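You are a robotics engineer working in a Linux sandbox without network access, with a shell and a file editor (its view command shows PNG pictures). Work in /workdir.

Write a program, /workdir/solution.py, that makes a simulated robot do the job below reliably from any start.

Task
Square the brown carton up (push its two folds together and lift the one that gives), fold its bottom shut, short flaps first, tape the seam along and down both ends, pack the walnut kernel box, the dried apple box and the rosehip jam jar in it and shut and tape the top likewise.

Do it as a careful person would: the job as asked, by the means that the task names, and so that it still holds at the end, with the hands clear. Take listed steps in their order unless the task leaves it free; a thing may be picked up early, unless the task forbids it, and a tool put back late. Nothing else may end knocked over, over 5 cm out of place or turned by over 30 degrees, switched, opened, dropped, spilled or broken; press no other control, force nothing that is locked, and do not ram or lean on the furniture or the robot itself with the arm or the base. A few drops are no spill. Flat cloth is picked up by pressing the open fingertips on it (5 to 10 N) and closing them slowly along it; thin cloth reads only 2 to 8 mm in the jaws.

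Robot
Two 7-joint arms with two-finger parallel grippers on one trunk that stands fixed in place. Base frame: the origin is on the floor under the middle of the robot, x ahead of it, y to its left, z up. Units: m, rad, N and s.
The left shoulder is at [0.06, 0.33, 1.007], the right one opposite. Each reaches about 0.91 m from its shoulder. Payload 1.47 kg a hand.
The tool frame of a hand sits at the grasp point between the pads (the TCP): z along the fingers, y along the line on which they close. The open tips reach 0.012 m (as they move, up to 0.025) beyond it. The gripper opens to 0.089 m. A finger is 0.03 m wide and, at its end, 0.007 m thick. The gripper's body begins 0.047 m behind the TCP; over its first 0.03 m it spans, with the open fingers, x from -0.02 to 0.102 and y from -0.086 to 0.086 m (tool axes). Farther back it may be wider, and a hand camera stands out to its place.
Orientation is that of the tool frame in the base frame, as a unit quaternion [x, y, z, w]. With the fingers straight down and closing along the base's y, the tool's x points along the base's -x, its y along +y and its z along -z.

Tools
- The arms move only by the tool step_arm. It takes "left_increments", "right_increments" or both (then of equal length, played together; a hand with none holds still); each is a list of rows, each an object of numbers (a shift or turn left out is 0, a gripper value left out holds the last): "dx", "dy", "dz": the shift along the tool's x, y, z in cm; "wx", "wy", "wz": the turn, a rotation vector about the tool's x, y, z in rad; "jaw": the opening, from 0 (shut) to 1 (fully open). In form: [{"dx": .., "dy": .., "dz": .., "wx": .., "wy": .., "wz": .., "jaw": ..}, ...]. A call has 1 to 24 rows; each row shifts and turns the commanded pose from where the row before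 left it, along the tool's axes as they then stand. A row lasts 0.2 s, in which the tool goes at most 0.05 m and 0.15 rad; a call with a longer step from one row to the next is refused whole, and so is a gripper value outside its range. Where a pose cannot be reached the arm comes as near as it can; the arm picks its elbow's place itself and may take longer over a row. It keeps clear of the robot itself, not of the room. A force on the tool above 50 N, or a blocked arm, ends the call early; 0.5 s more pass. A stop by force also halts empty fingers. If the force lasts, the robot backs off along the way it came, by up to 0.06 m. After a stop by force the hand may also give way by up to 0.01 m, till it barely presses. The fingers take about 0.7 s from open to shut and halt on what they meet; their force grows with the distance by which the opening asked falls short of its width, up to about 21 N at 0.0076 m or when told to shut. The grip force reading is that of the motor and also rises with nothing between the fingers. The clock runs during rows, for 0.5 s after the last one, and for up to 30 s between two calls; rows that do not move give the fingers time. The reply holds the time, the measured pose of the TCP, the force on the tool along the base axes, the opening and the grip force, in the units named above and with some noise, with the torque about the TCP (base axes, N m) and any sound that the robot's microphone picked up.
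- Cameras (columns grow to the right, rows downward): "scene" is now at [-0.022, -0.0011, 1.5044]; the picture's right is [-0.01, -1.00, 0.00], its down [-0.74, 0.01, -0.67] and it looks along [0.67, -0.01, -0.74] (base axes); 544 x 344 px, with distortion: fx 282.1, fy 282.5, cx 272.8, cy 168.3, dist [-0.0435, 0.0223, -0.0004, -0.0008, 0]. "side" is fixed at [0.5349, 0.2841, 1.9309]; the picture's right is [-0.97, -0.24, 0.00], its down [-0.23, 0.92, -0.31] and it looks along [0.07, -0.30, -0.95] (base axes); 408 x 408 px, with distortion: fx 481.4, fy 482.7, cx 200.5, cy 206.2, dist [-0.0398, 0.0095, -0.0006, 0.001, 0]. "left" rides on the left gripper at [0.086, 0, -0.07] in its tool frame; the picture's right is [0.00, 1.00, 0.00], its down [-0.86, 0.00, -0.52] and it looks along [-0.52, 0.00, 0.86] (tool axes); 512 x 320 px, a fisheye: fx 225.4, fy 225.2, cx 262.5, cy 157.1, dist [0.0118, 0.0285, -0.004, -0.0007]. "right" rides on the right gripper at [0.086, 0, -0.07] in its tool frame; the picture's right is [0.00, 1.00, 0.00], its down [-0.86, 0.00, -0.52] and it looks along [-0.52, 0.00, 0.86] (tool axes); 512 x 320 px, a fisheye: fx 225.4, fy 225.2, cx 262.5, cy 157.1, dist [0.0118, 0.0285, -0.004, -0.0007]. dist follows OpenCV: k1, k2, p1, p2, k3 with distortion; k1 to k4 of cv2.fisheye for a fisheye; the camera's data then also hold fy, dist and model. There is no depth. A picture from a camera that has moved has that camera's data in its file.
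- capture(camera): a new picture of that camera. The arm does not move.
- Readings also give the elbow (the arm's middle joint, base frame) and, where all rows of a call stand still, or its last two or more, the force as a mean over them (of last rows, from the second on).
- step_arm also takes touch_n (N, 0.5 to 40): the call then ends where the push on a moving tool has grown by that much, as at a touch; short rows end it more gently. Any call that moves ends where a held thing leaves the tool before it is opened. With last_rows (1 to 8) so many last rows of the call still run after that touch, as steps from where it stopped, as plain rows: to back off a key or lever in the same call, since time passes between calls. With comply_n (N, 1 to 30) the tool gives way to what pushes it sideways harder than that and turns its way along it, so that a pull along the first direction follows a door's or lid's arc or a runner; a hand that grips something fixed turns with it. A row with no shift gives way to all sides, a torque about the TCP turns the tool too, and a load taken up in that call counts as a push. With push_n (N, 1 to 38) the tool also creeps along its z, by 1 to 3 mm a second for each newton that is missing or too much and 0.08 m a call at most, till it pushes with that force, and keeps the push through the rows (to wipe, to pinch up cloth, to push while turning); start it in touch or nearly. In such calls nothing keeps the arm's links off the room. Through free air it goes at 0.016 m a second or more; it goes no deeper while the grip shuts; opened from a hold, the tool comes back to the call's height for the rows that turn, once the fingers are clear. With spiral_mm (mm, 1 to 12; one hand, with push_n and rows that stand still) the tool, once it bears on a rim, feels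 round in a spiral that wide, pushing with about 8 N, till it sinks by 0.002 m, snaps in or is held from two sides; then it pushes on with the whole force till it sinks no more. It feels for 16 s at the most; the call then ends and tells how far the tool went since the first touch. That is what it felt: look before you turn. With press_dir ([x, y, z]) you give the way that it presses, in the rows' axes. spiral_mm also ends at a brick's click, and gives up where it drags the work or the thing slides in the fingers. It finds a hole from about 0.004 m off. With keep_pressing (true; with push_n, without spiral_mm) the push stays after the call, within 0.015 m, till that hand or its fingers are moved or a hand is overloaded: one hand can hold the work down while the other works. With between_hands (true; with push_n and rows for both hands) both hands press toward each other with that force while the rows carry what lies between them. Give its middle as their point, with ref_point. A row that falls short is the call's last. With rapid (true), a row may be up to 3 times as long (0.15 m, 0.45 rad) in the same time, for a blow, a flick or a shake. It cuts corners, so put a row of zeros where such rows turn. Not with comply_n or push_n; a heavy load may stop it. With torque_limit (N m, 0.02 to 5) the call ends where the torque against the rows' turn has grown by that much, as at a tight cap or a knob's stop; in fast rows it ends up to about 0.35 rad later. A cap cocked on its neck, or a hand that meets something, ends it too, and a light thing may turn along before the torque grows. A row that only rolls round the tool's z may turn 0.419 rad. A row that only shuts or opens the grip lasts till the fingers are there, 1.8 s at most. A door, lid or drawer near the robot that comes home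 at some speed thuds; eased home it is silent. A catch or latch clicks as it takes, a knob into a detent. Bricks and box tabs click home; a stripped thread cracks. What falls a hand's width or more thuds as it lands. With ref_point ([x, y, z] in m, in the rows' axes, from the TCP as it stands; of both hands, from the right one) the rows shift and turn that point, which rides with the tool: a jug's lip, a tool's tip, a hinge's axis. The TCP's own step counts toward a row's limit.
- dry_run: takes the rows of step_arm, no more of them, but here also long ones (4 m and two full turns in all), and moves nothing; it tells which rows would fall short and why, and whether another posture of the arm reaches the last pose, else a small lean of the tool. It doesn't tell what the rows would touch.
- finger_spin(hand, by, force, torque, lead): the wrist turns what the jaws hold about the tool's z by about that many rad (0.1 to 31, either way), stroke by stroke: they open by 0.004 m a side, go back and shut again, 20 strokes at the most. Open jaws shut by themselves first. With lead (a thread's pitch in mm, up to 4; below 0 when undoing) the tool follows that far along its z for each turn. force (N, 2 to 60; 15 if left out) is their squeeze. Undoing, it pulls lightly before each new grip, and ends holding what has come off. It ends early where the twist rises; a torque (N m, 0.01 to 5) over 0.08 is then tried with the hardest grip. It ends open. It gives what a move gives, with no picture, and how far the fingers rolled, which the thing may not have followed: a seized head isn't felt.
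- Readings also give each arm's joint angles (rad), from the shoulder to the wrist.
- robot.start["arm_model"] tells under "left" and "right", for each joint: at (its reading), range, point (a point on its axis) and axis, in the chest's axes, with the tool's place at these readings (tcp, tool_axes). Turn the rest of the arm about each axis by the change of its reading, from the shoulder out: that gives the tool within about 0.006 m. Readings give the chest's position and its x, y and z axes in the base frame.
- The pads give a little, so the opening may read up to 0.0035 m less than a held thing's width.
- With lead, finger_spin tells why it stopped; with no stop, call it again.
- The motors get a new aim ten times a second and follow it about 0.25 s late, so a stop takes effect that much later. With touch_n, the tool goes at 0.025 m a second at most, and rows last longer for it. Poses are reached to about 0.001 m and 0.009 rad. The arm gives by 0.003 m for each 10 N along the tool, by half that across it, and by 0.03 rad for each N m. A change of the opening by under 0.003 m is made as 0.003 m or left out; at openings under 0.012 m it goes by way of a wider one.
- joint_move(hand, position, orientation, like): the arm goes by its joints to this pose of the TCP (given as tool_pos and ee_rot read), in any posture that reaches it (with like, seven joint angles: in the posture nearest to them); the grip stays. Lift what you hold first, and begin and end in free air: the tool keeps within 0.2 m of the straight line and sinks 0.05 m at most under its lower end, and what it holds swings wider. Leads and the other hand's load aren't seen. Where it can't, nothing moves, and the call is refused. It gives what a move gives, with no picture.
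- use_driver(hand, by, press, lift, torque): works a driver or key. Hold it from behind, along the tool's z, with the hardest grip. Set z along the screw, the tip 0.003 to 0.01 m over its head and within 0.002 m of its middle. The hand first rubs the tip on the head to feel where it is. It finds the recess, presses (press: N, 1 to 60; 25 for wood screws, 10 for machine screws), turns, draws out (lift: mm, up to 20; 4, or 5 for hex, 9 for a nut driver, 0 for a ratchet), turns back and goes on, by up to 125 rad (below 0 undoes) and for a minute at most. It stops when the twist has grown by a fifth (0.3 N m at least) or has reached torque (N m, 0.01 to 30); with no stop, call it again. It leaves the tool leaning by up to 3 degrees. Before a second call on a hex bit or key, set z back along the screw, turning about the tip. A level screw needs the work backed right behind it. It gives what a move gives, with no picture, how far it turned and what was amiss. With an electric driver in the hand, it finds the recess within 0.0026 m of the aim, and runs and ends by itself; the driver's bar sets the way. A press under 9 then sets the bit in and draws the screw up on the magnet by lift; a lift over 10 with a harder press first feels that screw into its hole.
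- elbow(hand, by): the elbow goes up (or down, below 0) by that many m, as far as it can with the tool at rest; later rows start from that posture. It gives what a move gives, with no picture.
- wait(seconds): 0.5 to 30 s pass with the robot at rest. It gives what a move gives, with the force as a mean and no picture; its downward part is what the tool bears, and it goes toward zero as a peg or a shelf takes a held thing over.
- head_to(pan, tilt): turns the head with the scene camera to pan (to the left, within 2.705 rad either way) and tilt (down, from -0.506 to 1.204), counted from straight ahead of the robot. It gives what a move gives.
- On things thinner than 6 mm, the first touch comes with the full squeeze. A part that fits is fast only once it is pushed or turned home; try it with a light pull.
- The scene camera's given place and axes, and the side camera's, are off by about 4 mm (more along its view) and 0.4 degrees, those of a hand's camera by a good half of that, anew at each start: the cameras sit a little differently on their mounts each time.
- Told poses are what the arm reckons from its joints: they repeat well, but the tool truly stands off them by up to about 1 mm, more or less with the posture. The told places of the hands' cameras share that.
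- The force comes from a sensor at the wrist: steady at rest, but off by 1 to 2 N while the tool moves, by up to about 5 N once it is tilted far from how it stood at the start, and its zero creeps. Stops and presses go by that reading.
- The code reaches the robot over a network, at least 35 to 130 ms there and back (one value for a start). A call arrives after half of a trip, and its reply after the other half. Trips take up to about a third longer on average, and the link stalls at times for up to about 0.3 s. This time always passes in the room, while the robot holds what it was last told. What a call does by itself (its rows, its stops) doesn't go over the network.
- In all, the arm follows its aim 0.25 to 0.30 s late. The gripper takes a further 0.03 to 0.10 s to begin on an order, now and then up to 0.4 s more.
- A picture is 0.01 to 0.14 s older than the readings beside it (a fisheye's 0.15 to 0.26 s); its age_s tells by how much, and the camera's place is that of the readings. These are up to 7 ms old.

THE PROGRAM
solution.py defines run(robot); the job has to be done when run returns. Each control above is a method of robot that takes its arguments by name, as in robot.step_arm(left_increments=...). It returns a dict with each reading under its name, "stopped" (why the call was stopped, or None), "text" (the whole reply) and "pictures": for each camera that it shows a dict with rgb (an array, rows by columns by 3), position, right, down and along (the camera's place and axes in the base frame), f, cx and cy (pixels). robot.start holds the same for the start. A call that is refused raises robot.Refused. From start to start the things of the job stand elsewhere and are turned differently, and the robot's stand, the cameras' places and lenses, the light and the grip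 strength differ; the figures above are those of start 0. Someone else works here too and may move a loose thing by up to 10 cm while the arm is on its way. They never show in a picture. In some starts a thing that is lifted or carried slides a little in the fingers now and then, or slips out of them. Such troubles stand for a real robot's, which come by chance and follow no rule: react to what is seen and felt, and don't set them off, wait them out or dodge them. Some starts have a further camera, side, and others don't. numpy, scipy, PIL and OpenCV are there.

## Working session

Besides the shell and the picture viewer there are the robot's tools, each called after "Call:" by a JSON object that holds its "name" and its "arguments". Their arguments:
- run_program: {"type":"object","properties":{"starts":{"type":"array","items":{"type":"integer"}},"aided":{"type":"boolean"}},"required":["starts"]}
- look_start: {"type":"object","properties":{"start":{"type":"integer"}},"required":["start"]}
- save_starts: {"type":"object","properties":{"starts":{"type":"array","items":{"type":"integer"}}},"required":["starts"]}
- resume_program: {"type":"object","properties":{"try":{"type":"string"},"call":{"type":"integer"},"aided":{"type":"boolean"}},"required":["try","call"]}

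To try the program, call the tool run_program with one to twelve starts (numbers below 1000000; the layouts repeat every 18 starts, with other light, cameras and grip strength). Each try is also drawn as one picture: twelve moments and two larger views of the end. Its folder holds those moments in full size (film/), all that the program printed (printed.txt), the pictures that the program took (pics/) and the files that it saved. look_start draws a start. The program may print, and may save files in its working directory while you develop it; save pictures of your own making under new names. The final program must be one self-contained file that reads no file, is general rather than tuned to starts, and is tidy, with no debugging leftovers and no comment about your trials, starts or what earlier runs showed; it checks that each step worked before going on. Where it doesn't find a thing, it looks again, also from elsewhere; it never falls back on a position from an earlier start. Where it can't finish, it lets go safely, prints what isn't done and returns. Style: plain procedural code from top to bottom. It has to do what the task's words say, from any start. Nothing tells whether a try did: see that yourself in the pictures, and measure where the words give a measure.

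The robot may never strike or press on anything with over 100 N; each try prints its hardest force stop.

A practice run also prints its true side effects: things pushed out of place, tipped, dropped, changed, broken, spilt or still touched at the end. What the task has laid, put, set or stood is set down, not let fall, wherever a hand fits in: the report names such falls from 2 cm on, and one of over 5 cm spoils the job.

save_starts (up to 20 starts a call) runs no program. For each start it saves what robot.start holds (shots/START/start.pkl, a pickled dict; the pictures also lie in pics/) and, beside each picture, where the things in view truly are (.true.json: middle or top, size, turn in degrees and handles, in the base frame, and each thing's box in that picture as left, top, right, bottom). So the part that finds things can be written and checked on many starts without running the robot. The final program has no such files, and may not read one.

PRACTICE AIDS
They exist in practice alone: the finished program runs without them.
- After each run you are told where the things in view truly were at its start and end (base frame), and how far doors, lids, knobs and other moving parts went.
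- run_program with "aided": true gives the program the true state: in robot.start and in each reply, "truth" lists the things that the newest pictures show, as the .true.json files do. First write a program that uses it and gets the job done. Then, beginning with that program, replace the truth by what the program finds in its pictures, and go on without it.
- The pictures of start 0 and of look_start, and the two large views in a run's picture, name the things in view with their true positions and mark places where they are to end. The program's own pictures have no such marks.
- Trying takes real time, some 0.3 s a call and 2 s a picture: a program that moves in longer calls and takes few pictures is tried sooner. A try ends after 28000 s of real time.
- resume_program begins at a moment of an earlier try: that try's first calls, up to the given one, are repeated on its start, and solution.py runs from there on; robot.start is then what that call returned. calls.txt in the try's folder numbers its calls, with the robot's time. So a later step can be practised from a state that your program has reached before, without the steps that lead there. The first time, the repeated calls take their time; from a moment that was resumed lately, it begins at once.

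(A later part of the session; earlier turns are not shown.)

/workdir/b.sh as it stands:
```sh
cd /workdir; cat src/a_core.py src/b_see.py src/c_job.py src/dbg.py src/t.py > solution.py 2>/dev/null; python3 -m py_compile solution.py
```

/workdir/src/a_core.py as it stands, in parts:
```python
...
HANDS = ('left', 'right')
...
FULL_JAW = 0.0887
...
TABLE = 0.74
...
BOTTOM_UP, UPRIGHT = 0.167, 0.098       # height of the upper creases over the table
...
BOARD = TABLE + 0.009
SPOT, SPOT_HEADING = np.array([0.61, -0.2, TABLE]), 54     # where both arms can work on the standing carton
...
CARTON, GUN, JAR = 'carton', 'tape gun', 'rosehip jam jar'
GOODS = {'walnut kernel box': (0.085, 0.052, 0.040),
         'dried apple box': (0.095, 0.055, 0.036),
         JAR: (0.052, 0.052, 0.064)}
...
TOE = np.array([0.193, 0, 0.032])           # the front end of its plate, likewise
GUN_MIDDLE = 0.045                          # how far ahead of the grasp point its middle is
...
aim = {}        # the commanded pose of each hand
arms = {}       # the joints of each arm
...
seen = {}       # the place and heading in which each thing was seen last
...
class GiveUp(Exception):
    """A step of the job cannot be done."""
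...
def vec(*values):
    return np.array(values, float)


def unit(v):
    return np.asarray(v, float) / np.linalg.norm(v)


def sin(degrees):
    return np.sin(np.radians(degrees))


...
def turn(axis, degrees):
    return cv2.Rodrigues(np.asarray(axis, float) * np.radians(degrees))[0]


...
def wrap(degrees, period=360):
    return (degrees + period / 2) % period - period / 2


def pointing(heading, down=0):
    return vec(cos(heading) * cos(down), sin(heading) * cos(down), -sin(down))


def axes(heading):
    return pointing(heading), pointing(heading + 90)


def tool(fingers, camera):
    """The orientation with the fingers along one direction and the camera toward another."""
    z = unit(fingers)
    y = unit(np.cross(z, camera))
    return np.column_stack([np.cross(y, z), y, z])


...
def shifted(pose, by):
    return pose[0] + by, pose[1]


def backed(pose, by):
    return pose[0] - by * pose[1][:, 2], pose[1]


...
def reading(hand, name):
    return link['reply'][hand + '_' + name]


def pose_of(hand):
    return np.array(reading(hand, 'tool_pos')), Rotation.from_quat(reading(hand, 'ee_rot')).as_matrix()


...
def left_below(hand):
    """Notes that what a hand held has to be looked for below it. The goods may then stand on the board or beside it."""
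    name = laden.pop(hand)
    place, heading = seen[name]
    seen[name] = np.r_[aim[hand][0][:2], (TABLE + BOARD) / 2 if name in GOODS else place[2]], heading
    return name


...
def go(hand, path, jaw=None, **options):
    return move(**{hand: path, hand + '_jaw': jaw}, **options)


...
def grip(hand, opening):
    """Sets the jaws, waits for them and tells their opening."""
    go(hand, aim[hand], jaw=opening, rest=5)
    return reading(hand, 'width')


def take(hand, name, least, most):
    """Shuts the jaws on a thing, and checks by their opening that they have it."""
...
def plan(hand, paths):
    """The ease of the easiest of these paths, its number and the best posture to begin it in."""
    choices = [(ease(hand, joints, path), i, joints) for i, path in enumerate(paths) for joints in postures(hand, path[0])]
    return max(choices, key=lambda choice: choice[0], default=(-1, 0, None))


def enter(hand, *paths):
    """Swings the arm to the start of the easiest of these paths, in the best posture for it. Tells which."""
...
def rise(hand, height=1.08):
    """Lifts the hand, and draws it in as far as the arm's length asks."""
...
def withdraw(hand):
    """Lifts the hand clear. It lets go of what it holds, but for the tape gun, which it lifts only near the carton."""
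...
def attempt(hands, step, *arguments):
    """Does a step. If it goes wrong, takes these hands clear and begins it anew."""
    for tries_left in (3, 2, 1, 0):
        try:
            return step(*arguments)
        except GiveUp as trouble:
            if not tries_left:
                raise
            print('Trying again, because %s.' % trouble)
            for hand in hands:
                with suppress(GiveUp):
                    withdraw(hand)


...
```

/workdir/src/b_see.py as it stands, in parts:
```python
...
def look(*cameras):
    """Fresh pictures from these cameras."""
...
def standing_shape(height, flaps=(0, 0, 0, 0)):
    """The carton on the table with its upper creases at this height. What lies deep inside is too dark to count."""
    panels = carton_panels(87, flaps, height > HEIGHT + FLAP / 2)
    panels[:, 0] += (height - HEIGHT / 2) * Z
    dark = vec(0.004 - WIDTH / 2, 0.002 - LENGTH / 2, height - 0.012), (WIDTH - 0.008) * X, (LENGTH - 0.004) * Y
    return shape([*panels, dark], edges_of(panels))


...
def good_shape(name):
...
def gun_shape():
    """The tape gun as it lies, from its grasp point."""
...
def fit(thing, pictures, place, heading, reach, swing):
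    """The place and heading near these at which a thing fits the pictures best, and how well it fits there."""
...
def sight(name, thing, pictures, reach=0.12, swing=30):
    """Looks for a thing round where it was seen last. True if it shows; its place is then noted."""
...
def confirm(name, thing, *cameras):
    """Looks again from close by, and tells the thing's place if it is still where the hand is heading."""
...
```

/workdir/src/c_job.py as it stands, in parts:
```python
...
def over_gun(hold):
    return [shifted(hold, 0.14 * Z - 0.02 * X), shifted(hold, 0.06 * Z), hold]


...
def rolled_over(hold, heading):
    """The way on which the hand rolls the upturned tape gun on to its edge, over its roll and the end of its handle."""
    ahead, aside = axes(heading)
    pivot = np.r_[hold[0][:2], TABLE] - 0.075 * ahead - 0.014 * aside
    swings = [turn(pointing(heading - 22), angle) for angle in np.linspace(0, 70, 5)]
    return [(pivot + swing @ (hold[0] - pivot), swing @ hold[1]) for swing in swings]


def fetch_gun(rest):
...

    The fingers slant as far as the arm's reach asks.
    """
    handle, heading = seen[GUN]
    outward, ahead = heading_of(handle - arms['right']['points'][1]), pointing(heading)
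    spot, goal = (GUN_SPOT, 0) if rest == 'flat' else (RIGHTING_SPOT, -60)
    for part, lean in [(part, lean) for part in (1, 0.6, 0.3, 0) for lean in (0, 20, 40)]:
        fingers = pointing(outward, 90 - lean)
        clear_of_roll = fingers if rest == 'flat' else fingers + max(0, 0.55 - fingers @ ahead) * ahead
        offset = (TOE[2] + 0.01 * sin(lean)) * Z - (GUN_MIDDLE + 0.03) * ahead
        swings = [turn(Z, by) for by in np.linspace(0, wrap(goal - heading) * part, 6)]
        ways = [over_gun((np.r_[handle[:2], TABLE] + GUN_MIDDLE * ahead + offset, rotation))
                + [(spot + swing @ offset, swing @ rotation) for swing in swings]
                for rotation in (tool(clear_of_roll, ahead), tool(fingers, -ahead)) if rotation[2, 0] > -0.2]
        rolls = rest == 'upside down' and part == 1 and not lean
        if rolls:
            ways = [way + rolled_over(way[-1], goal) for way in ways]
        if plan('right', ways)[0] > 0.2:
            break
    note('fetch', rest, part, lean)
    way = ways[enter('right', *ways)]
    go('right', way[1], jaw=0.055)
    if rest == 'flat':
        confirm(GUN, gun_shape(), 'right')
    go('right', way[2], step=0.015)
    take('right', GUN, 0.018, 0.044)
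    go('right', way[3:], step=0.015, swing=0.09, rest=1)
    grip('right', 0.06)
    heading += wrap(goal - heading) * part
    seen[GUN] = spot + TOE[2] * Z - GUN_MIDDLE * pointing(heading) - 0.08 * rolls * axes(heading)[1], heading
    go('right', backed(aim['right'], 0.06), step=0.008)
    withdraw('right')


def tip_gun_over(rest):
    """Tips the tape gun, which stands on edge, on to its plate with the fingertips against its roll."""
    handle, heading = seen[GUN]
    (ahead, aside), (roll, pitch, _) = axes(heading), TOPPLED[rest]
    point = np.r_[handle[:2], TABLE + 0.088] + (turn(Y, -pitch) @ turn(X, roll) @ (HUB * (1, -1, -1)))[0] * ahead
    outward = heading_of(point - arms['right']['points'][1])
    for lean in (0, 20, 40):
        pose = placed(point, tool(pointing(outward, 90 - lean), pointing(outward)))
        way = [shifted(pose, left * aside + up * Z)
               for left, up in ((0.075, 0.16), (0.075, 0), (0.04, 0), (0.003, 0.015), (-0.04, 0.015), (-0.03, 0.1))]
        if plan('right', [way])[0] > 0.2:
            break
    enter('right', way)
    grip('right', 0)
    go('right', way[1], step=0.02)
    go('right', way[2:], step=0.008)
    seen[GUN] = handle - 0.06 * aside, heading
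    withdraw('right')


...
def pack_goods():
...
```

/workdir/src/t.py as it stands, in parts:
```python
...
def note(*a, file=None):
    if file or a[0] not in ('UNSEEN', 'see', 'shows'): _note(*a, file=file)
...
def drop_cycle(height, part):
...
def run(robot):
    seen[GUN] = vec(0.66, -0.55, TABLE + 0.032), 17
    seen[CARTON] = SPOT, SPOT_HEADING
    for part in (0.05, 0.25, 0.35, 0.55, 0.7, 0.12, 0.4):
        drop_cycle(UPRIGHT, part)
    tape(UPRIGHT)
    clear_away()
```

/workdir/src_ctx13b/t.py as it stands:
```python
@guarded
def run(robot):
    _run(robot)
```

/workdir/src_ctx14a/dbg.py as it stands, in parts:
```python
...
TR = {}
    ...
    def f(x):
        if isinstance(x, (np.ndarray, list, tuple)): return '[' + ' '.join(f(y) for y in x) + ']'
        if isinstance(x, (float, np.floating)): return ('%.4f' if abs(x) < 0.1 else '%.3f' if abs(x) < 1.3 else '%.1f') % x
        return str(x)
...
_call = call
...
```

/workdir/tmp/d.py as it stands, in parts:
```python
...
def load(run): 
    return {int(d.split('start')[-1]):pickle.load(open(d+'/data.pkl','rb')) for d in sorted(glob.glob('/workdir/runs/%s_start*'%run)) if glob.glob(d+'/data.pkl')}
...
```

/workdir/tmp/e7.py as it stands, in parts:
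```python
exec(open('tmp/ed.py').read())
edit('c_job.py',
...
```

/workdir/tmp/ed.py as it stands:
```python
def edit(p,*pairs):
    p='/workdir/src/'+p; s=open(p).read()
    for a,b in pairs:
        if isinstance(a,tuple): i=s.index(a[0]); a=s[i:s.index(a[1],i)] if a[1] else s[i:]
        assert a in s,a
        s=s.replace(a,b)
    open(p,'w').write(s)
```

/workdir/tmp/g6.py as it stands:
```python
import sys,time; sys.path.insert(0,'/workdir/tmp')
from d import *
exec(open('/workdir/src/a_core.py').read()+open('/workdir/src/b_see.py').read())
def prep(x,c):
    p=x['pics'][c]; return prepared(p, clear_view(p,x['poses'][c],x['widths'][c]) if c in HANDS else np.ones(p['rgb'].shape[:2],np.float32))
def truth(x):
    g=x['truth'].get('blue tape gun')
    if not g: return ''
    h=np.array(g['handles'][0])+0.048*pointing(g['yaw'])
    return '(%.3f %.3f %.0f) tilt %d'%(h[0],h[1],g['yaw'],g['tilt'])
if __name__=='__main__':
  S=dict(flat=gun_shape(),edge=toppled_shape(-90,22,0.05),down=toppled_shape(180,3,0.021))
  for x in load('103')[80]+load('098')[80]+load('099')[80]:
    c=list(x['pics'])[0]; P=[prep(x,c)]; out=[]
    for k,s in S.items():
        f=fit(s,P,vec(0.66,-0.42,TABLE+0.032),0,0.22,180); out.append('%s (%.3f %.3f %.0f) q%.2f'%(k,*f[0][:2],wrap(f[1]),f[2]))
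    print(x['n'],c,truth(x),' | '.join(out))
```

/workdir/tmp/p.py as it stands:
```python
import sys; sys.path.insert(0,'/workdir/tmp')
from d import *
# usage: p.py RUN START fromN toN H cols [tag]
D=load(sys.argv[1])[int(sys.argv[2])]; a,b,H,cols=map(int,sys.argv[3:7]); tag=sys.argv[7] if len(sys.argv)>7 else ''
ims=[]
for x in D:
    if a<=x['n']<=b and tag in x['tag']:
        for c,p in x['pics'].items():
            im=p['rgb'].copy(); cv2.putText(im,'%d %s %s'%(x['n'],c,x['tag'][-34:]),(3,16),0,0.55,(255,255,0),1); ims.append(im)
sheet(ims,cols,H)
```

Call:
{"name": "resume_program", "arguments": {"try": "106_start93", "call": 389, "aided": true}}

```text
start 93: the program ran to its end; ended at 1167 s after 204 calls; force stops 0; side effects: parcel back top is still touched; parcel front top is still touched; picture: runs/109_start93/film.png
truly, at the start (base frame, m): brown carton middle [0.642, -0.224, 0.742], turned -78.0 degrees; walnut kernel box middle [0.756, 0.144, 0.769], turned -5.0 degrees; brown carton inside top [0.601, -0.232, 0.813], turned -78.0 degrees; dried apple box middle [0.747, 0.049, 0.767], turned 0.0 degrees; rosehip jam jar middle [0.764, 0.236, 0.781], turned 5.0 degrees; brown carton left bottom flap middle [0.558, -0.21, 0.748], turned to 0.0 degrees (shut 90.0, open 0.0); brown carton front bottom flap middle [0.56, -0.241, 0.742], turned to 0.0 degrees (shut 90.0, open 0.0); brown carton back bottom flap middle [0.588, -0.378, 0.751], turned to 0.0 degrees (shut 90.0, open 0.0); brown carton left wall middle [0.636, -0.194, 0.748], turned to 2.0 degrees (shut 90.0, open 0.0); brown carton back wall middle [0.67, -0.361, 0.751], turned to 178.0 degrees (shut 90.0, open 0.0)
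truly, at the end (base frame, m): brown carton middle [0.647, -0.141, 0.79], turned -38.0 degrees; walnut kernel box middle [0.662, -0.248, 0.767], turned -125.0 degrees; brown carton inside top [0.603, -0.198, 0.748], turned -38.0 degrees; dried apple box middle [0.548, -0.161, 0.765], turned -128.0 degrees; rosehip jam jar middle [0.607, -0.208, 0.777], turned 113.0 degrees; brown carton left top flap middle [0.554, -0.158, 0.834], turned to 90.0 degrees (shut 90.0, open 0.0); brown carton left wall middle [0.525, -0.138, 0.79], turned to 87.6 degrees (shut 90.0, open 0.0); brown carton front top flap middle [0.625, -0.17, 0.838], turned to 90.3 degrees (shut 90.0, open 0.0); brown carton back top flap middle [0.585, -0.23, 0.838], turned to 90.3 degrees (shut 90.0, open 0.0); blue tape gun middle [0.715, -0.513, 0.789], turned -60.0 degrees; brown carton left bottom flap middle [0.554, -0.158, 0.745], turned to 89.7 degrees (shut 90.0, open 0.0); brown carton back wall middle [0.563, -0.258, 0.79], turned to 92.4 degrees (shut 90.0, open 0.0); brown carton front bottom flap middle [0.625, -0.17, 0.742], turned to 90.0 degrees (shut 90.0, open 0.0); brown carton right top flap middle [0.657, -0.241, 0.834], turned to 90.0 degrees (shut 90.0, open 0.0); brown carton back bottom flap middle [0.585, -0.23, 0.742], turned to 90.0 degrees (shut 90.0, open 0.0); brown carton right wall middle [0.686, -0.262, 0.79], turned to 87.6 degrees (shut 90.0, open 0.0)
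truly, parts that move: brown carton left bottom flap turns from 90 (shut) to 0 (open) degrees: 0 at the start, 0 to 119.6 on the way, 89.7 at the end; brown carton front bottom flap turns from 90 (shut) to 0 (open) degrees: 0 at the start, -1.5 to 90.3 on the way, 90 at the end; brown carton back bottom flap turns from 90 (shut) to 0 (open) degrees: 0 at the start, -1.5 to 90.4 on the way, 90 at the end; brown carton left wall turns from 90 (shut) to 0 (open) degrees: 2 at the start, 2 to 135 on the way, 87.6 at the end; brown carton back wall turns from 90 (shut) to 0 (open) degrees: 178 at the start, 45 to 178 on the way, 92.4 at the end; brown carton back top flap turns from 90 (shut) to 0 (open) degrees: 0 at the start, -107.9 to 90.3 on the way, 90.3 at the end; brown carton front top flap turns from 90 (shut) to 0 (open) degrees: 0 at the start, -0.7 to 90.3 on the way, 90.3 at the end; brown carton left top flap turns from 90 (shut) to 0 (open) degrees: 0 at the start, -1.5 to 116.3 on the way, 90 at the end
#15 carton [0.610 -0.205] 53.4
#15 drop at 0.0500 [0.669 -0.534 0.949]
#25 landed [0.718 -0.535 0.789] -147.0 90
#25 tip on edge
#35 fetch flat 0.600 20
#66 carton [0.603 -0.200] 52.8
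#66 drop at 0.250 [0.715 -0.475 0.958]
#76 landed [0.788 -0.423 0.789] -152.0 90
#76 fetch on edge 1 40
#82 !! drop_cycle:1952/take_gun:1312/fetch_gun:1271 step_arm F [-3.0 -3.0 14.0] [1.000 1.000 23.0]
#83 !! drop_cycle:1952/take_gun:1312/fetch_gun:1271 step_arm F [-2.0 -3.0 14.0] [1.000 1.000 24.0]
#96 tip on edge
#123 carton [0.603 -0.199] 52.8
#123 drop at 0.350 [0.727 -0.461 0.960]
#134 landed [0.789 -0.408 0.789] -152.0 90
#134 fetch on edge 1 20
#154 tip on edge
#180 carton [0.603 -0.199] 52.8
#180 drop at 0.550 [0.762 -0.419 0.965]
#190 landed [0.750 -0.418 0.789] 165.0 90
#190 fetch on edge 1 20
#200 !! drop_cycle:1952/take_gun:1312/fetch_gun:1276/withdraw:466 step_arm right hand out of reach, approached as far as the arm can: row 2 (row 2: the arm is stretched; short by 0.014 m and 0.0 rad) F [-2.0 -2.0 14.0] [-0.0000 0.0000 -0.0000]
#200 GIVEUP the right hand cannot reach its place
```

```bash
cd /workdir && python3 - <<'E'
exec(open('tmp/ed.py').read())
edit('c_job.py',(("        clear_of_roll = fingers if rest","def tip_gun_over"),'''        clear_of_roll = fingers if rest == 'flat' else fingers + max(0, 0.55 - fingers @ ahead) * ahead
        behind = GUN_MIDDLE + 0.03 + 0.045 * max(0, -fingers @ ahead) * (rest == 'on edge')
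        offset = (TOE[2] + 0.01 * sin(lean)) * Z - behind * ahead
        swings = [turn(Z, by) for by in np.linspace(0, wrap(goal - heading) * part, 6)]
        ways = [over_gun((np.r_[handle[:2], TABLE] + GUN_MIDDLE * ahead + offset, rotation))
                + [(spot + swing @ offset, swing @ rotation) for swing in swings]
                for rotation in (tool(clear_of_roll, ahead), tool(fingers, -ahead)) if rotation[2, 0] > -0.2]
        rolls = rest == 'upside down' and part == 1 and not lean
        if rolls:
            ways = [way + rolled_over(way[-1], goal) for way in ways]
        ways = [way + [backed(way[-1], 0.06)] for way in ways]
        if plan('right', ways)[0] > 0.2:
            break
    note('fetch', rest, part, lean)
    way = ways[enter('right', *ways)]
    go('right', way[1], jaw=0.055)
    if rest == 'flat':
        confirm(GUN, gun_shape(), 'right')
    go('right', way[2], step=0.015)
    take('right', GUN, 0.018, 0.044)
    go('right', way[3:-1], step=0.015, swing=0.09, rest=1)
    grip('right', 0.06)
    heading += wrap(goal - heading) * part
    seen[GUN] = spot + TOE[2] * Z - GUN_MIDDLE * pointing(heading) - 0.08 * rolls * axes(heading)[1], heading
    go('right', way[-1], step=0.008)
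    rise('right', 1.04)


'''),("""    seen[GUN] = handle - 0.06 * aside, heading
    withdraw('right')""","""    seen[GUN] = handle - 0.06 * aside, heading
    rise('right', 1.04)"""))
s=open('src/t.py').read()
s=s.replace("(0.05, 0.25, 0.35, 0.55, 0.7, 0.12, 0.4)","(0.25, 0.55, 0.7, 0.12, 0.4, 0.85, 0.18)")
s=s.replace("drop_cycle(UPRIGHT, part)","attempt(['right'], drop_cycle, UPRIGHT, part)")
open('src/t.py','w').write(s)
E
sh b.sh
```

```text
(no output)
```

Call:
{"name": "resume_program", "arguments": {"try": "106_start93", "call": 389, "aided": true}}

```text
start 93: the program ran to its end; ended at 1134 s after 163 calls; force stops 0; side effects: parcel back top is still touched; parcel front top is still touched; picture: runs/110_start93/film.png
truly, at the start (base frame, m): brown carton middle [0.642, -0.224, 0.742], turned -78.0 degrees; walnut kernel box middle [0.756, 0.144, 0.769], turned -5.0 degrees; brown carton inside top [0.601, -0.232, 0.813], turned -78.0 degrees; dried apple box middle [0.747, 0.049, 0.767], turned 0.0 degrees; rosehip jam jar middle [0.764, 0.236, 0.781], turned 5.0 degrees; brown carton left bottom flap middle [0.558, -0.21, 0.748], turned to 0.0 degrees (shut 90.0, open 0.0); brown carton front bottom flap middle [0.56, -0.241, 0.742], turned to 0.0 degrees (shut 90.0, open 0.0); brown carton back bottom flap middle [0.588, -0.378, 0.751], turned to 0.0 degrees (shut 90.0, open 0.0); brown carton left wall middle [0.636, -0.194, 0.748], turned to 2.0 degrees (shut 90.0, open 0.0); brown carton back wall middle [0.67, -0.361, 0.751], turned to 178.0 degrees (shut 90.0, open 0.0)
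truly, at the end (base frame, m): brown carton middle [0.647, -0.142, 0.79], turned -38.0 degrees; brown carton inside top [0.603, -0.198, 0.748], turned -38.0 degrees; rosehip jam jar middle [0.607, -0.208, 0.777], turned 112.0 degrees; brown carton left top flap middle [0.553, -0.158, 0.834], turned to 90.0 degrees (shut 90.0, open 0.0); brown carton left wall middle [0.524, -0.137, 0.79], turned to 87.6 degrees (shut 90.0, open 0.0); brown carton front top flap middle [0.625, -0.17, 0.838], turned to 90.3 degrees (shut 90.0, open 0.0); brown carton back top flap middle [0.585, -0.23, 0.838], turned to 90.3 degrees (shut 90.0, open 0.0); brown carton back wall middle [0.563, -0.258, 0.79], turned to 92.4 degrees (shut 90.0, open 0.0); brown carton right top flap middle [0.656, -0.242, 0.834], turned to 90.0 degrees (shut 90.0, open 0.0); brown carton right wall middle [0.685, -0.263, 0.79], turned to 87.6 degrees (shut 90.0, open 0.0); blue tape gun middle [0.882, -0.497, 0.789], turned 142.0 degrees; produce board middle [0.755, 0.141, 0.744], turned -5.0 degrees; carton leaflet middle [0.996, -0.108, 0.873], turned -83.0 degrees
truly, parts that move: brown carton left bottom flap turns from 90 (shut) to 0 (open) degrees: 0 at the start, 0 to 0 on the way, 0 at the end; brown carton front bottom flap turns from 90 (shut) to 0 (open) degrees: 0 at the start, 0 to 0 on the way, 0 at the end; brown carton back bottom flap turns from 90 (shut) to 0 (open) degrees: 0 at the start, 0 to 89.5 on the way, 89.5 at the end; brown carton left wall turns from 90 (shut) to 0 (open) degrees: 2 at the start, 2 to 87.7 on the way, 87.6 at the end; brown carton back wall turns from 90 (shut) to 0 (open) degrees: 178 at the start, 92.3 to 178 on the way, 92.4 at the end; brown carton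 left top flap turns from 90 (shut) to 0 (open) degrees: 90 at the start, 90 to 90 on the way, 90 at the end; brown carton front top flap turns from 90 (shut) to 0 (open) degrees: 90.3 at the start, 90.3 to 90.3 on the way, 90.3 at the end; brown carton back top flap turns from 90 (shut) to 0 (open) degrees: 90.3 at the start, 90.3 to 90.3 on the way, 90.3 at the end
#15 carton [0.611 -0.206] 53.4
#15 drop at 0.250 [0.720 -0.477 0.958]
#28 landed [0.785 -0.420 0.789] -161.0 90
#28 fetch on edge 1 40
#46 tip on edge
#71 carton [0.603 -0.200] 52.8
#71 drop at 0.550 [0.762 -0.419 0.965]
#81 landed [0.753 -0.424 0.789] 163.0 90
#81 fetch on edge 1 20
#100 tip on edge
#126 carton [0.603 -0.199] 52.8
#126 drop at 0.700 [0.798 -0.376 0.971]
#136 landed [0.882 -0.497 0.789] 142.0 90
#136 fetch on edge 0 40
#136 enter right 0 -1 None
Trying again, because the right hand cannot reach its work.
#144 fetch on edge 0 40
#144 enter right 0 -1 None
Trying again, because the right hand cannot reach its work.
#152 fetch on edge 0 40
#152 enter right 0 -1 None
Trying again, because the right hand cannot reach its work.
#160 fetch on edge 0 40
#160 enter right 0 -1 None
#160 GIVEUP the right hand cannot reach its work
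```

```bash
cd /workdir && grep capture runs/106_start93/calls.txt | awk '{printf $1" "}' | cut -d' ' -f22-34; cat > src/t.py <<'E'
_note = note
def note(*a, file=None):
    if file or a[0] not in ('see',): _note(*a, file=file)
todo = {'walnut kernel box': [55], 'dried apple box': [0], JAR: [0]}
_lift = lift_good
def lift_good(name, ways):
    ok = _lift(name, ways)
    if ok and todo[name]:
        tilt = todo[name].pop()
        p, r = shifted(aim['left'], -0.1 * Z)
        side = np.sign(r[0, 1])
        if tilt: p, r = p + 0.01 * Z - 0.02 * X + 0.02 * Y, r @ turn(X, tilt * np.sign(r[1, 1]) * -1)
        go('left', (p, r), step=0.02)
        _call('step_arm', left_increments=[{'jaw': 0.85}] + [{'dz': -1.0}] * 4)
        aim['left'] = pose_of('left')
        raise GiveUp('the %s slipped from the fingers' % left_below('left'))
    return ok
_find = find
def find(name, thing, hand):
    try: return _find(name, thing, hand)
    finally:
        g = TR.get(name)
        if g: note('is', name, g['centre'], g['yaw'], g.get('tilt'))

@guarded
def run(robot):
    seen[CARTON] = SPOT, SPOT_HEADING
    seen.update({'walnut kernel box': (vec(0.756, 0.144, BOARD), -5), 'dried apple box': (vec(0.747, 0.049, BOARD), 0), JAR: (vec(0.764, 0.236, BOARD), 0)})
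    sight(CARTON, standing_shape(UPRIGHT), look(*HANDS))
    pack_goods()
E
sh b.sh
```

```text
185 195 196 205 206 214 215 225 226 238 241 243 248
```

Call:
{"name": "resume_program", "arguments": {"try": "106_start93", "call": 215, "aided": true}}

```text
start 93: the program ran to its end; ended at 816 s after 238 calls; force stops 0; side effects: parcel back top is still touched; picture: runs/111_start93/film.png
truly, at the start (base frame, m): brown carton middle [0.642, -0.224, 0.742], turned -78.0 degrees; walnut kernel box middle [0.756, 0.144, 0.769], turned -5.0 degrees; brown carton inside top [0.601, -0.232, 0.813], turned -78.0 degrees; dried apple box middle [0.747, 0.049, 0.767], turned 0.0 degrees; rosehip jam jar middle [0.764, 0.236, 0.781], turned 5.0 degrees; brown carton left bottom flap middle [0.558, -0.21, 0.748], turned to 0.0 degrees (shut 90.0, open 0.0); brown carton front bottom flap middle [0.56, -0.241, 0.742], turned to 0.0 degrees (shut 90.0, open 0.0); brown carton back bottom flap middle [0.588, -0.378, 0.751], turned to 0.0 degrees (shut 90.0, open 0.0); brown carton left wall middle [0.636, -0.194, 0.748], turned to 2.0 degrees (shut 90.0, open 0.0); brown carton back wall middle [0.67, -0.361, 0.751], turned to 178.0 degrees (shut 90.0, open 0.0)
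truly, at the end (base frame, m): brown carton middle [0.61, -0.106, 0.796], turned -41.0 degrees; walnut kernel box middle [0.616, -0.219, 0.77], turned -128.0 degrees; brown carton inside top [0.565, -0.16, 0.751], turned -41.0 degrees; dried apple box middle [0.508, -0.123, 0.768], turned 51.0 degrees; rosehip jam jar middle [0.841, 0.336, 0.772], turned -94.0 degrees; brown carton back top flap middle [0.497, -0.248, 0.843], turned to -79.8 degrees (shut 90.0, open 0.0); brown carton back wall middle [0.522, -0.219, 0.79], turned to 92.6 degrees (shut 90.0, open 0.0); yellow t-shirt middle [0.971, 0.368, 0.772], its own corners (two of the hem, then the upper outer ends) [[0.975, 0.289, 0.741], [0.967, 0.361, 0.741], [1.069, 0.417, 0.741], [0.894, 0.313, 0.741]], the middle of its top edge [0.993, 0.452, 0.745], 21% lying open; brown carton right top flap middle [0.641, -0.232, 0.873], turned to -0.0 degrees (shut 90.0, open 0.0); brown carton back bottom flap middle [0.546, -0.191, 0.742], turned to 87.6 degrees (shut 90.0, open 0.0); brown carton right wall middle [0.643, -0.229, 0.793], turned to 87.4 degrees (shut 90.0, open 0.0); brown carton right bottom flap middle [0.617, -0.206, 0.748], turned to 89.6 degrees (shut 90.0, open 0.0); brown carton left top flap middle [0.486, -0.099, 0.873], turned to -1.3 degrees (shut 90.0, open 0.0); brown carton left bottom flap middle [0.518, -0.117, 0.749], turned to 89.6 degrees (shut 90.0, open 0.0); brown carton left wall middle [0.488, -0.097, 0.793], turned to 87.4 degrees (shut 90.0, open 0.0); brown carton front bottom flap middle [0.588, -0.132, 0.746], turned to 89.0 degrees (shut 90.0, open 0.0)
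truly, parts that move: brown carton left bottom flap turns from 90 (shut) to 0 (open) degrees: 0 at the start, 0 to 119.6 on the way, 89.6 at the end; brown carton front bottom flap turns from 90 (shut) to 0 (open) degrees: 0 at the start, -1.5 to 90.3 on the way, 89 at the end; brown carton back bottom flap turns from 90 (shut) to 0 (open) degrees: 0 at the start, -1.5 to 90.4 on the way, 87.6 at the end; brown carton left wall turns from 90 (shut) to 0 (open) degrees: 2 at the start, 2 to 135 on the way, 87.4 at the end; brown carton back wall turns from 90 (shut) to 0 (open) degrees: 178 at the start, 45 to 178 on the way, 92.6 at the end; brown carton back top flap turns from 90 (shut) to 0 (open) degrees: 0 at the start, -107.6 to 3 on the way, -79.8 at the end; brown carton front top flap turns from 90 (shut) to 0 (open) degrees: 0 at the start, -0.7 to 1.9 on the way, 0.1 at the end; brown carton left top flap turns from 90 (shut) to 0 (open) degrees: 0 at the start, -1.4 to 0 on the way, -1.3 at the end
#29 is walnut kernel box [0.756 0.144 0.769] -5.0 0
Trying again, because the walnut kernel box slipped from the fingers.
#44 !! pack_goods:1826/attempt:481/withdraw:466 step_arm left hand out of reach, approached as far as the arm can: row 1 (row 1: the arm is stretched; short by 0.007 m and 0.0 rad) F [1.000 0.0000 -0.0000] [-0.0000 -1.000 5.0]
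#49 is walnut kernel box [0.694 0.216 0.769] -2.0 0
#85 is dried apple box [0.747 0.0490 0.767] 0.0000 0
#98 !! mpt:474/pack:1803/pick_up:1737/lift_good:1949/lift_good:1726 step_arm stopped in row 5 (left hand): the held thing left the tool; the commanded pose is now the measured one F [-1.000 0.0000 -0.0000] [0.0000 -0.0000 1.000]
Trying again, because the dried apple box slipped from the fingers.
#104 is dried apple box [0.739 0.0440 0.767] 2.0 0
#117 !! mpt:474/pack:1803/pick_up:1737/lift_good:1949/lift_good:1726 step_arm stopped in row 5 (left hand): the held thing left the tool; the commanded pose is now the measured one F [-1.000 1.000 0.0000] [-0.0000 -0.0000 1.000]
Trying again, because the dried apple box slipped from the fingers.
#123 is dried apple box [0.738 0.0400 0.767] -2.0 0
Trying again, because the dried apple box slipped from the fingers.
#143 is dried apple box [0.700 0.0200 0.767] 4.0 0
#181 is rosehip jam jar [0.764 0.236 0.781] 5.0 0
Trying again, because the rosehip jam jar slipped from the fingers.
#204 UNSEEN pack_goods/pack/pick_up/find/find rosehip jam jar (0.837 0.333 -52) q0.25 moved 144 err -0 -5 -0.0 
#212 is rosehip jam jar [0.841 0.336 0.772] -94.0 180
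#216 UNSEEN pack_goods/pack/pick_up/drag/slanted_way/confirm rosehip jam jar (0.913 0.317 -52) q0.41 moved 22 err 59 46 -0.0 
Trying again, because the rosehip jam jar is no longer where it was.
#222 is rosehip jam jar [0.841 0.336 0.772] -94.0 180
Trying again, because the rosehip jam jar is no longer where it was.
#231 is rosehip jam jar [0.841 0.336 0.772] -94.0 180
#235 GIVEUP the rosehip jam jar is no longer where it was
```

```bash
cd /workdir && python3 - <<'E'
exec(open('tmp/ed.py').read())
edit('a_core.py',("for tries_left in (3, 2, 1, 0):","for tries_left in range(5, -1, -1):"))
s=open('src/t.py').read()
s=s.replace("{'walnut kernel box': [55], 'dried apple box': [0], JAR: [0]}","{'walnut kernel box': [72], 'dried apple box': [], JAR: [0, 0, 0, 0]}")
s=s.replace("p + 0.01 * Z - 0.02 * X + 0.02 * Y","p - 0.035 * Z - 0.05 * X + 0.02 * Y")
s=s.replace("[{'jaw': 0.85}] + [{'dz': -1.0}] * 4","[{'jaw': 0.85}] + [{'dz': -1.0}] * 5 if tilt else [{'jaw': (reading('left', 'width') + 0.005) / FULL_JAW}] + [{}] * 3")
s=s.replace("shifted(aim['left'], -0.1 * Z)","shifted(aim['left'], -0.105 * Z + 0.015 * unit(aim['left'][0] - arms['left']['points'][1]))")
open('src/t.py','w').write(s)
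E
sh b.sh
```

```text
(no output)
```

Call:
{"name": "resume_program", "arguments": {"try": "106_start93", "call": 215, "aided": true}}

```text
start 93: the program ran to its end; ended at 770 s after 237 calls; force stops 0; side effects: parcel back top is still touched; parcel front top is still touched; picture: runs/112_start93/film.png
truly, at the start (base frame, m): brown carton middle [0.642, -0.224, 0.742], turned -78.0 degrees; walnut kernel box middle [0.756, 0.144, 0.769], turned -5.0 degrees; brown carton inside top [0.601, -0.232, 0.813], turned -78.0 degrees; dried apple box middle [0.747, 0.049, 0.767], turned 0.0 degrees; rosehip jam jar middle [0.764, 0.236, 0.781], turned 5.0 degrees; brown carton left bottom flap middle [0.558, -0.21, 0.748], turned to 0.0 degrees (shut 90.0, open 0.0); brown carton front bottom flap middle [0.56, -0.241, 0.742], turned to 0.0 degrees (shut 90.0, open 0.0); brown carton back bottom flap middle [0.588, -0.378, 0.751], turned to 0.0 degrees (shut 90.0, open 0.0); brown carton left wall middle [0.636, -0.194, 0.748], turned to 2.0 degrees (shut 90.0, open 0.0); brown carton back wall middle [0.67, -0.361, 0.751], turned to 178.0 degrees (shut 90.0, open 0.0)
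truly, at the end (base frame, m): brown carton middle [0.607, -0.104, 0.795], turned -39.0 degrees; walnut kernel box middle [0.619, -0.208, 0.77], turned -126.0 degrees; dried apple box middle [0.625, -0.04, 0.767], turned -22.0 degrees; rosehip jam jar middle [0.764, 0.236, 0.781], turned 5.0 degrees; brown carton back top flap middle [0.498, -0.248, 0.843], turned to -80.1 degrees (shut 90.0, open 0.0); brown carton front top flap middle [0.598, -0.115, 0.876], turned to 18.6 degrees (shut 90.0, open 0.0); brown carton back wall middle [0.521, -0.219, 0.79], turned to 92.5 degrees (shut 90.0, open 0.0); brown carton front bottom flap middle [0.586, -0.13, 0.745], turned to 89.1 degrees (shut 90.0, open 0.0); brown carton right top flap middle [0.641, -0.228, 0.872], turned to -0.0 degrees (shut 90.0, open 0.0); brown carton left top flap middle [0.483, -0.099, 0.872], turned to 0.0 degrees (shut 90.0, open 0.0); brown carton back bottom flap middle [0.545, -0.19, 0.742], turned to 88.0 degrees (shut 90.0, open 0.0); brown carton right wall middle [0.643, -0.226, 0.792], turned to 87.5 degrees (shut 90.0, open 0.0); brown carton left wall middle [0.485, -0.097, 0.792], turned to 87.5 degrees (shut 90.0, open 0.0); brown carton left bottom flap middle [0.515, -0.117, 0.748], turned to 89.6 degrees (shut 90.0, open 0.0); brown carton right bottom flap middle [0.616, -0.203, 0.748], turned to 89.6 degrees (shut 90.0, open 0.0); produce board middle [0.756, 0.141, 0.744], turned -5.0 degrees
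truly, parts that move: brown carton left bottom flap turns from 90 (shut) to 0 (open) degrees: 0 at the start, 0 to 89.9 on the way, 89.6 at the end; brown carton front bottom flap turns from 90 (shut) to 0 (open) degrees: 0 at the start, 0 to 90.2 on the way, 89.1 at the end; brown carton back bottom flap turns from 90 (shut) to 0 (open) degrees: 0 at the start, 0 to 90.2 on the way, 88 at the end; brown carton left wall turns from 90 (shut) to 0 (open) degrees: 2 at the start, 2 to 87.5 on the way, 87.5 at the end; brown carton back wall turns from 90 (shut) to 0 (open) degrees: 178 at the start, 92.5 to 178 on the way, 92.5 at the end; brown carton left top flap turns from 90 (shut) to 0 (open) degrees: 0 at the start, 0 to 0 on the way, 0 at the end; brown carton right top flap turns from 90 (shut) to 0 (open) degrees: -0 at the start, -0 to -0 on the way, -0 at the end; brown carton back top flap turns from 90 (shut) to 0 (open) degrees: 1 at the start, -107.9 to 1 on the way, -80.1 at the end
#29 is walnut kernel box [0.756 0.144 0.769] -5.0 0
Trying again, because the walnut kernel box slipped from the fingers.
#44 !! pack_goods:1826/attempt:481/withdraw:466 step_arm left hand out of reach, approached as far as the arm can: row 1 (row 1: the arm is stretched; short by 0.014 m and 0.0 rad) F [1.000 -0.0000 1.000] [0.0000 -1.000 5.0]
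#49 is walnut kernel box [0.682 0.212 0.768] 8.0 11
Trying again, because the walnut kernel box is no longer where it was.
#70 is walnut kernel box [0.681 0.211 0.768] 7.0 11
Trying again, because the walnut kernel box is no longer where it was.
#91 is walnut kernel box [0.681 0.210 0.768] 7.0 11
#129 is dried apple box [0.747 0.0490 0.767] 0.0000 0
#143 !! pack_goods:1826/attempt:474/pack:1804 joint_move heard: thud stopped (left hand): the held thing left the tool; the commanded pose is now the measured one F [-2.0 -0.0000 -1.000] [0.0000 0.0000 0.0000]
Trying again, because the dried apple box slipped from the fingers.
#147 is dried apple box [0.665 -0.0550 0.767] -22.0 90
#156 blocked [0.0003 0.0003 0.0591]
Trying again, because the dried apple box is no longer where it was.
#166 is dried apple box [0.665 -0.0550 0.767] -22.0 90
Trying again, because the dried apple box is no longer where it was.
#179 is dried apple box [0.665 -0.0550 0.767] -22.0 90
#188 blocked [0.0005 0.0008 0.0566]
#197 dragged dried apple box [-0.0417 0.0169 0.0000] [0.400 -0.200 4.4]
#203 is dried apple box [0.625 -0.0400 0.767] -22.0 90
Trying again, because the dried apple box is no longer where it was.
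#216 is dried apple box [0.625 -0.0400 0.767] -22.0 90
Trying again, because the dried apple box is no longer where it was.
#229 is dried apple box [0.625 -0.0400 0.767] -22.0 90
#236 GIVEUP the dried apple box is no longer where it was
```

```bash
cd /workdir && cat > tmp/s1.py <<'E'
exec(open('/workdir/tmp/g6.py').read().split("if __name__")[0])
for x in load('112')[93]:
    n='walnut kernel box' if x['n']<100 else 'dried apple box'
    if not (45<x['n']<70 or 140<x['n']<215): continue
    c=list(x['pics'])[0]; P=[prep(x,c)]; out=[]; keep=GOODS[n]
    for dims in (keep,(keep[0],keep[2],keep[1])):
        GOODS[n]=dims; f=fit(good_shape(n),P,*x['seen'][n],0.12,30); out.append('(%.3f %.3f %.0f) q%.2f'%(*f[0][:2],f[1],f[2]))
    GOODS[n]=keep; t=x['truth'].get(n)
    print(x['n'],x['tag'][-28:],t and (t['centre'][:2],t['yaw']),' | '.join(out),'w%.3f'%x['widths']['left'])
E
python3 tmp/s1.py; python3 tmp/p.py 112 93 145 182 200 4
```

```text
49 goods/pack/pick_up/find/find ([0.682, 0.212], 8.0) (0.681 0.211 9) q1.31 | (0.682 0.206 8) q1.08 w0.075
51 ods/pack/pick_up/room_wanted ([0.682, 0.212], 8.0) (0.681 0.211 9) q1.31 | (0.682 0.206 9) q1.08 w0.075
56 /lift_good/lift_good/confirm ([0.682, 0.212], 8.0) (0.682 0.212 7) q1.11 | (0.679 0.217 9) q0.80 w0.072
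61 good/lift_good/pinch/confirm ([0.681, 0.211], 7.0) (0.669 0.211 15) q0.71 | (0.679 0.211 7) q0.61 w0.051
141 good/lift_good/pinch/confirm ([0.747, 0.049], 1.0) (0.748 0.049 1) q1.34 | (0.775 0.051 -5) q0.83 w0.055
147 goods/pack/pick_up/find/find ([0.665, -0.055], -22.0) (0.662 -0.063 -25) q0.59 | (0.666 -0.056 -23) q0.87 w0.000
149 ods/pack/pick_up/room_wanted ([0.665, -0.055], -22.0) (0.662 -0.065 -23) q0.64 | (0.665 -0.056 -22) q0.97 w0.000
154 /lift_good/lift_good/confirm ([0.665, -0.055], -22.0) (0.652 -0.059 -21) q0.73 | (0.666 -0.056 -22) q0.97 w0.075
161 _up/drag/slanted_way/confirm ([0.665, -0.055], -22.0) (0.662 -0.044 -24) q0.81 | (0.666 -0.057 -22) q1.17 w0.089
166 goods/pack/pick_up/find/find ([0.665, -0.055], -22.0) (0.662 -0.065 -22) q0.98 | (0.665 -0.056 -22) q1.50 w0.089
168 ods/pack/pick_up/room_wanted ([0.665, -0.055], -22.0) (0.662 -0.065 -22) q0.96 | (0.665 -0.056 -22) q1.48 w0.089
173 /lift_good/lift_good/confirm ([0.665, -0.055], -22.0) (0.658 -0.045 -24) q0.72 | (0.666 -0.056 -22) q0.99 w0.075
179 goods/pack/pick_up/find/find ([0.665, -0.055], -22.0) (0.663 -0.065 -22) q0.97 | (0.665 -0.056 -23) q1.46 w0.075
181 ods/pack/pick_up/room_wanted ([0.665, -0.055], -22.0) (0.663 -0.065 -22) q0.99 | (0.665 -0.056 -22) q1.49 w0.075
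186 /lift_good/lift_good/confirm ([0.665, -0.055], -22.0) (0.653 -0.059 -22) q0.73 | (0.666 -0.056 -22) q1.00 w0.075
193 _up/drag/slanted_way/confirm ([0.665, -0.055], -22.0) (0.661 -0.044 -23) q0.81 | (0.666 -0.056 -22) q1.18 w0.089
203 goods/pack/pick_up/find/find ([0.625, -0.04], -22.0) (0.622 -0.049 -20) q0.95 | (0.625 -0.040 -22) q1.50 w0.000
205 ods/pack/pick_up/room_wanted ([0.625, -0.04], -22.0) (0.622 -0.049 -21) q0.96 | (0.625 -0.040 -22) q1.50 w0.000
210 /lift_good/lift_good/confirm ([0.625, -0.04], -22.0) (0.614 -0.027 -23) q0.77 | (0.624 -0.039 -22) q0.97 w0.075
```

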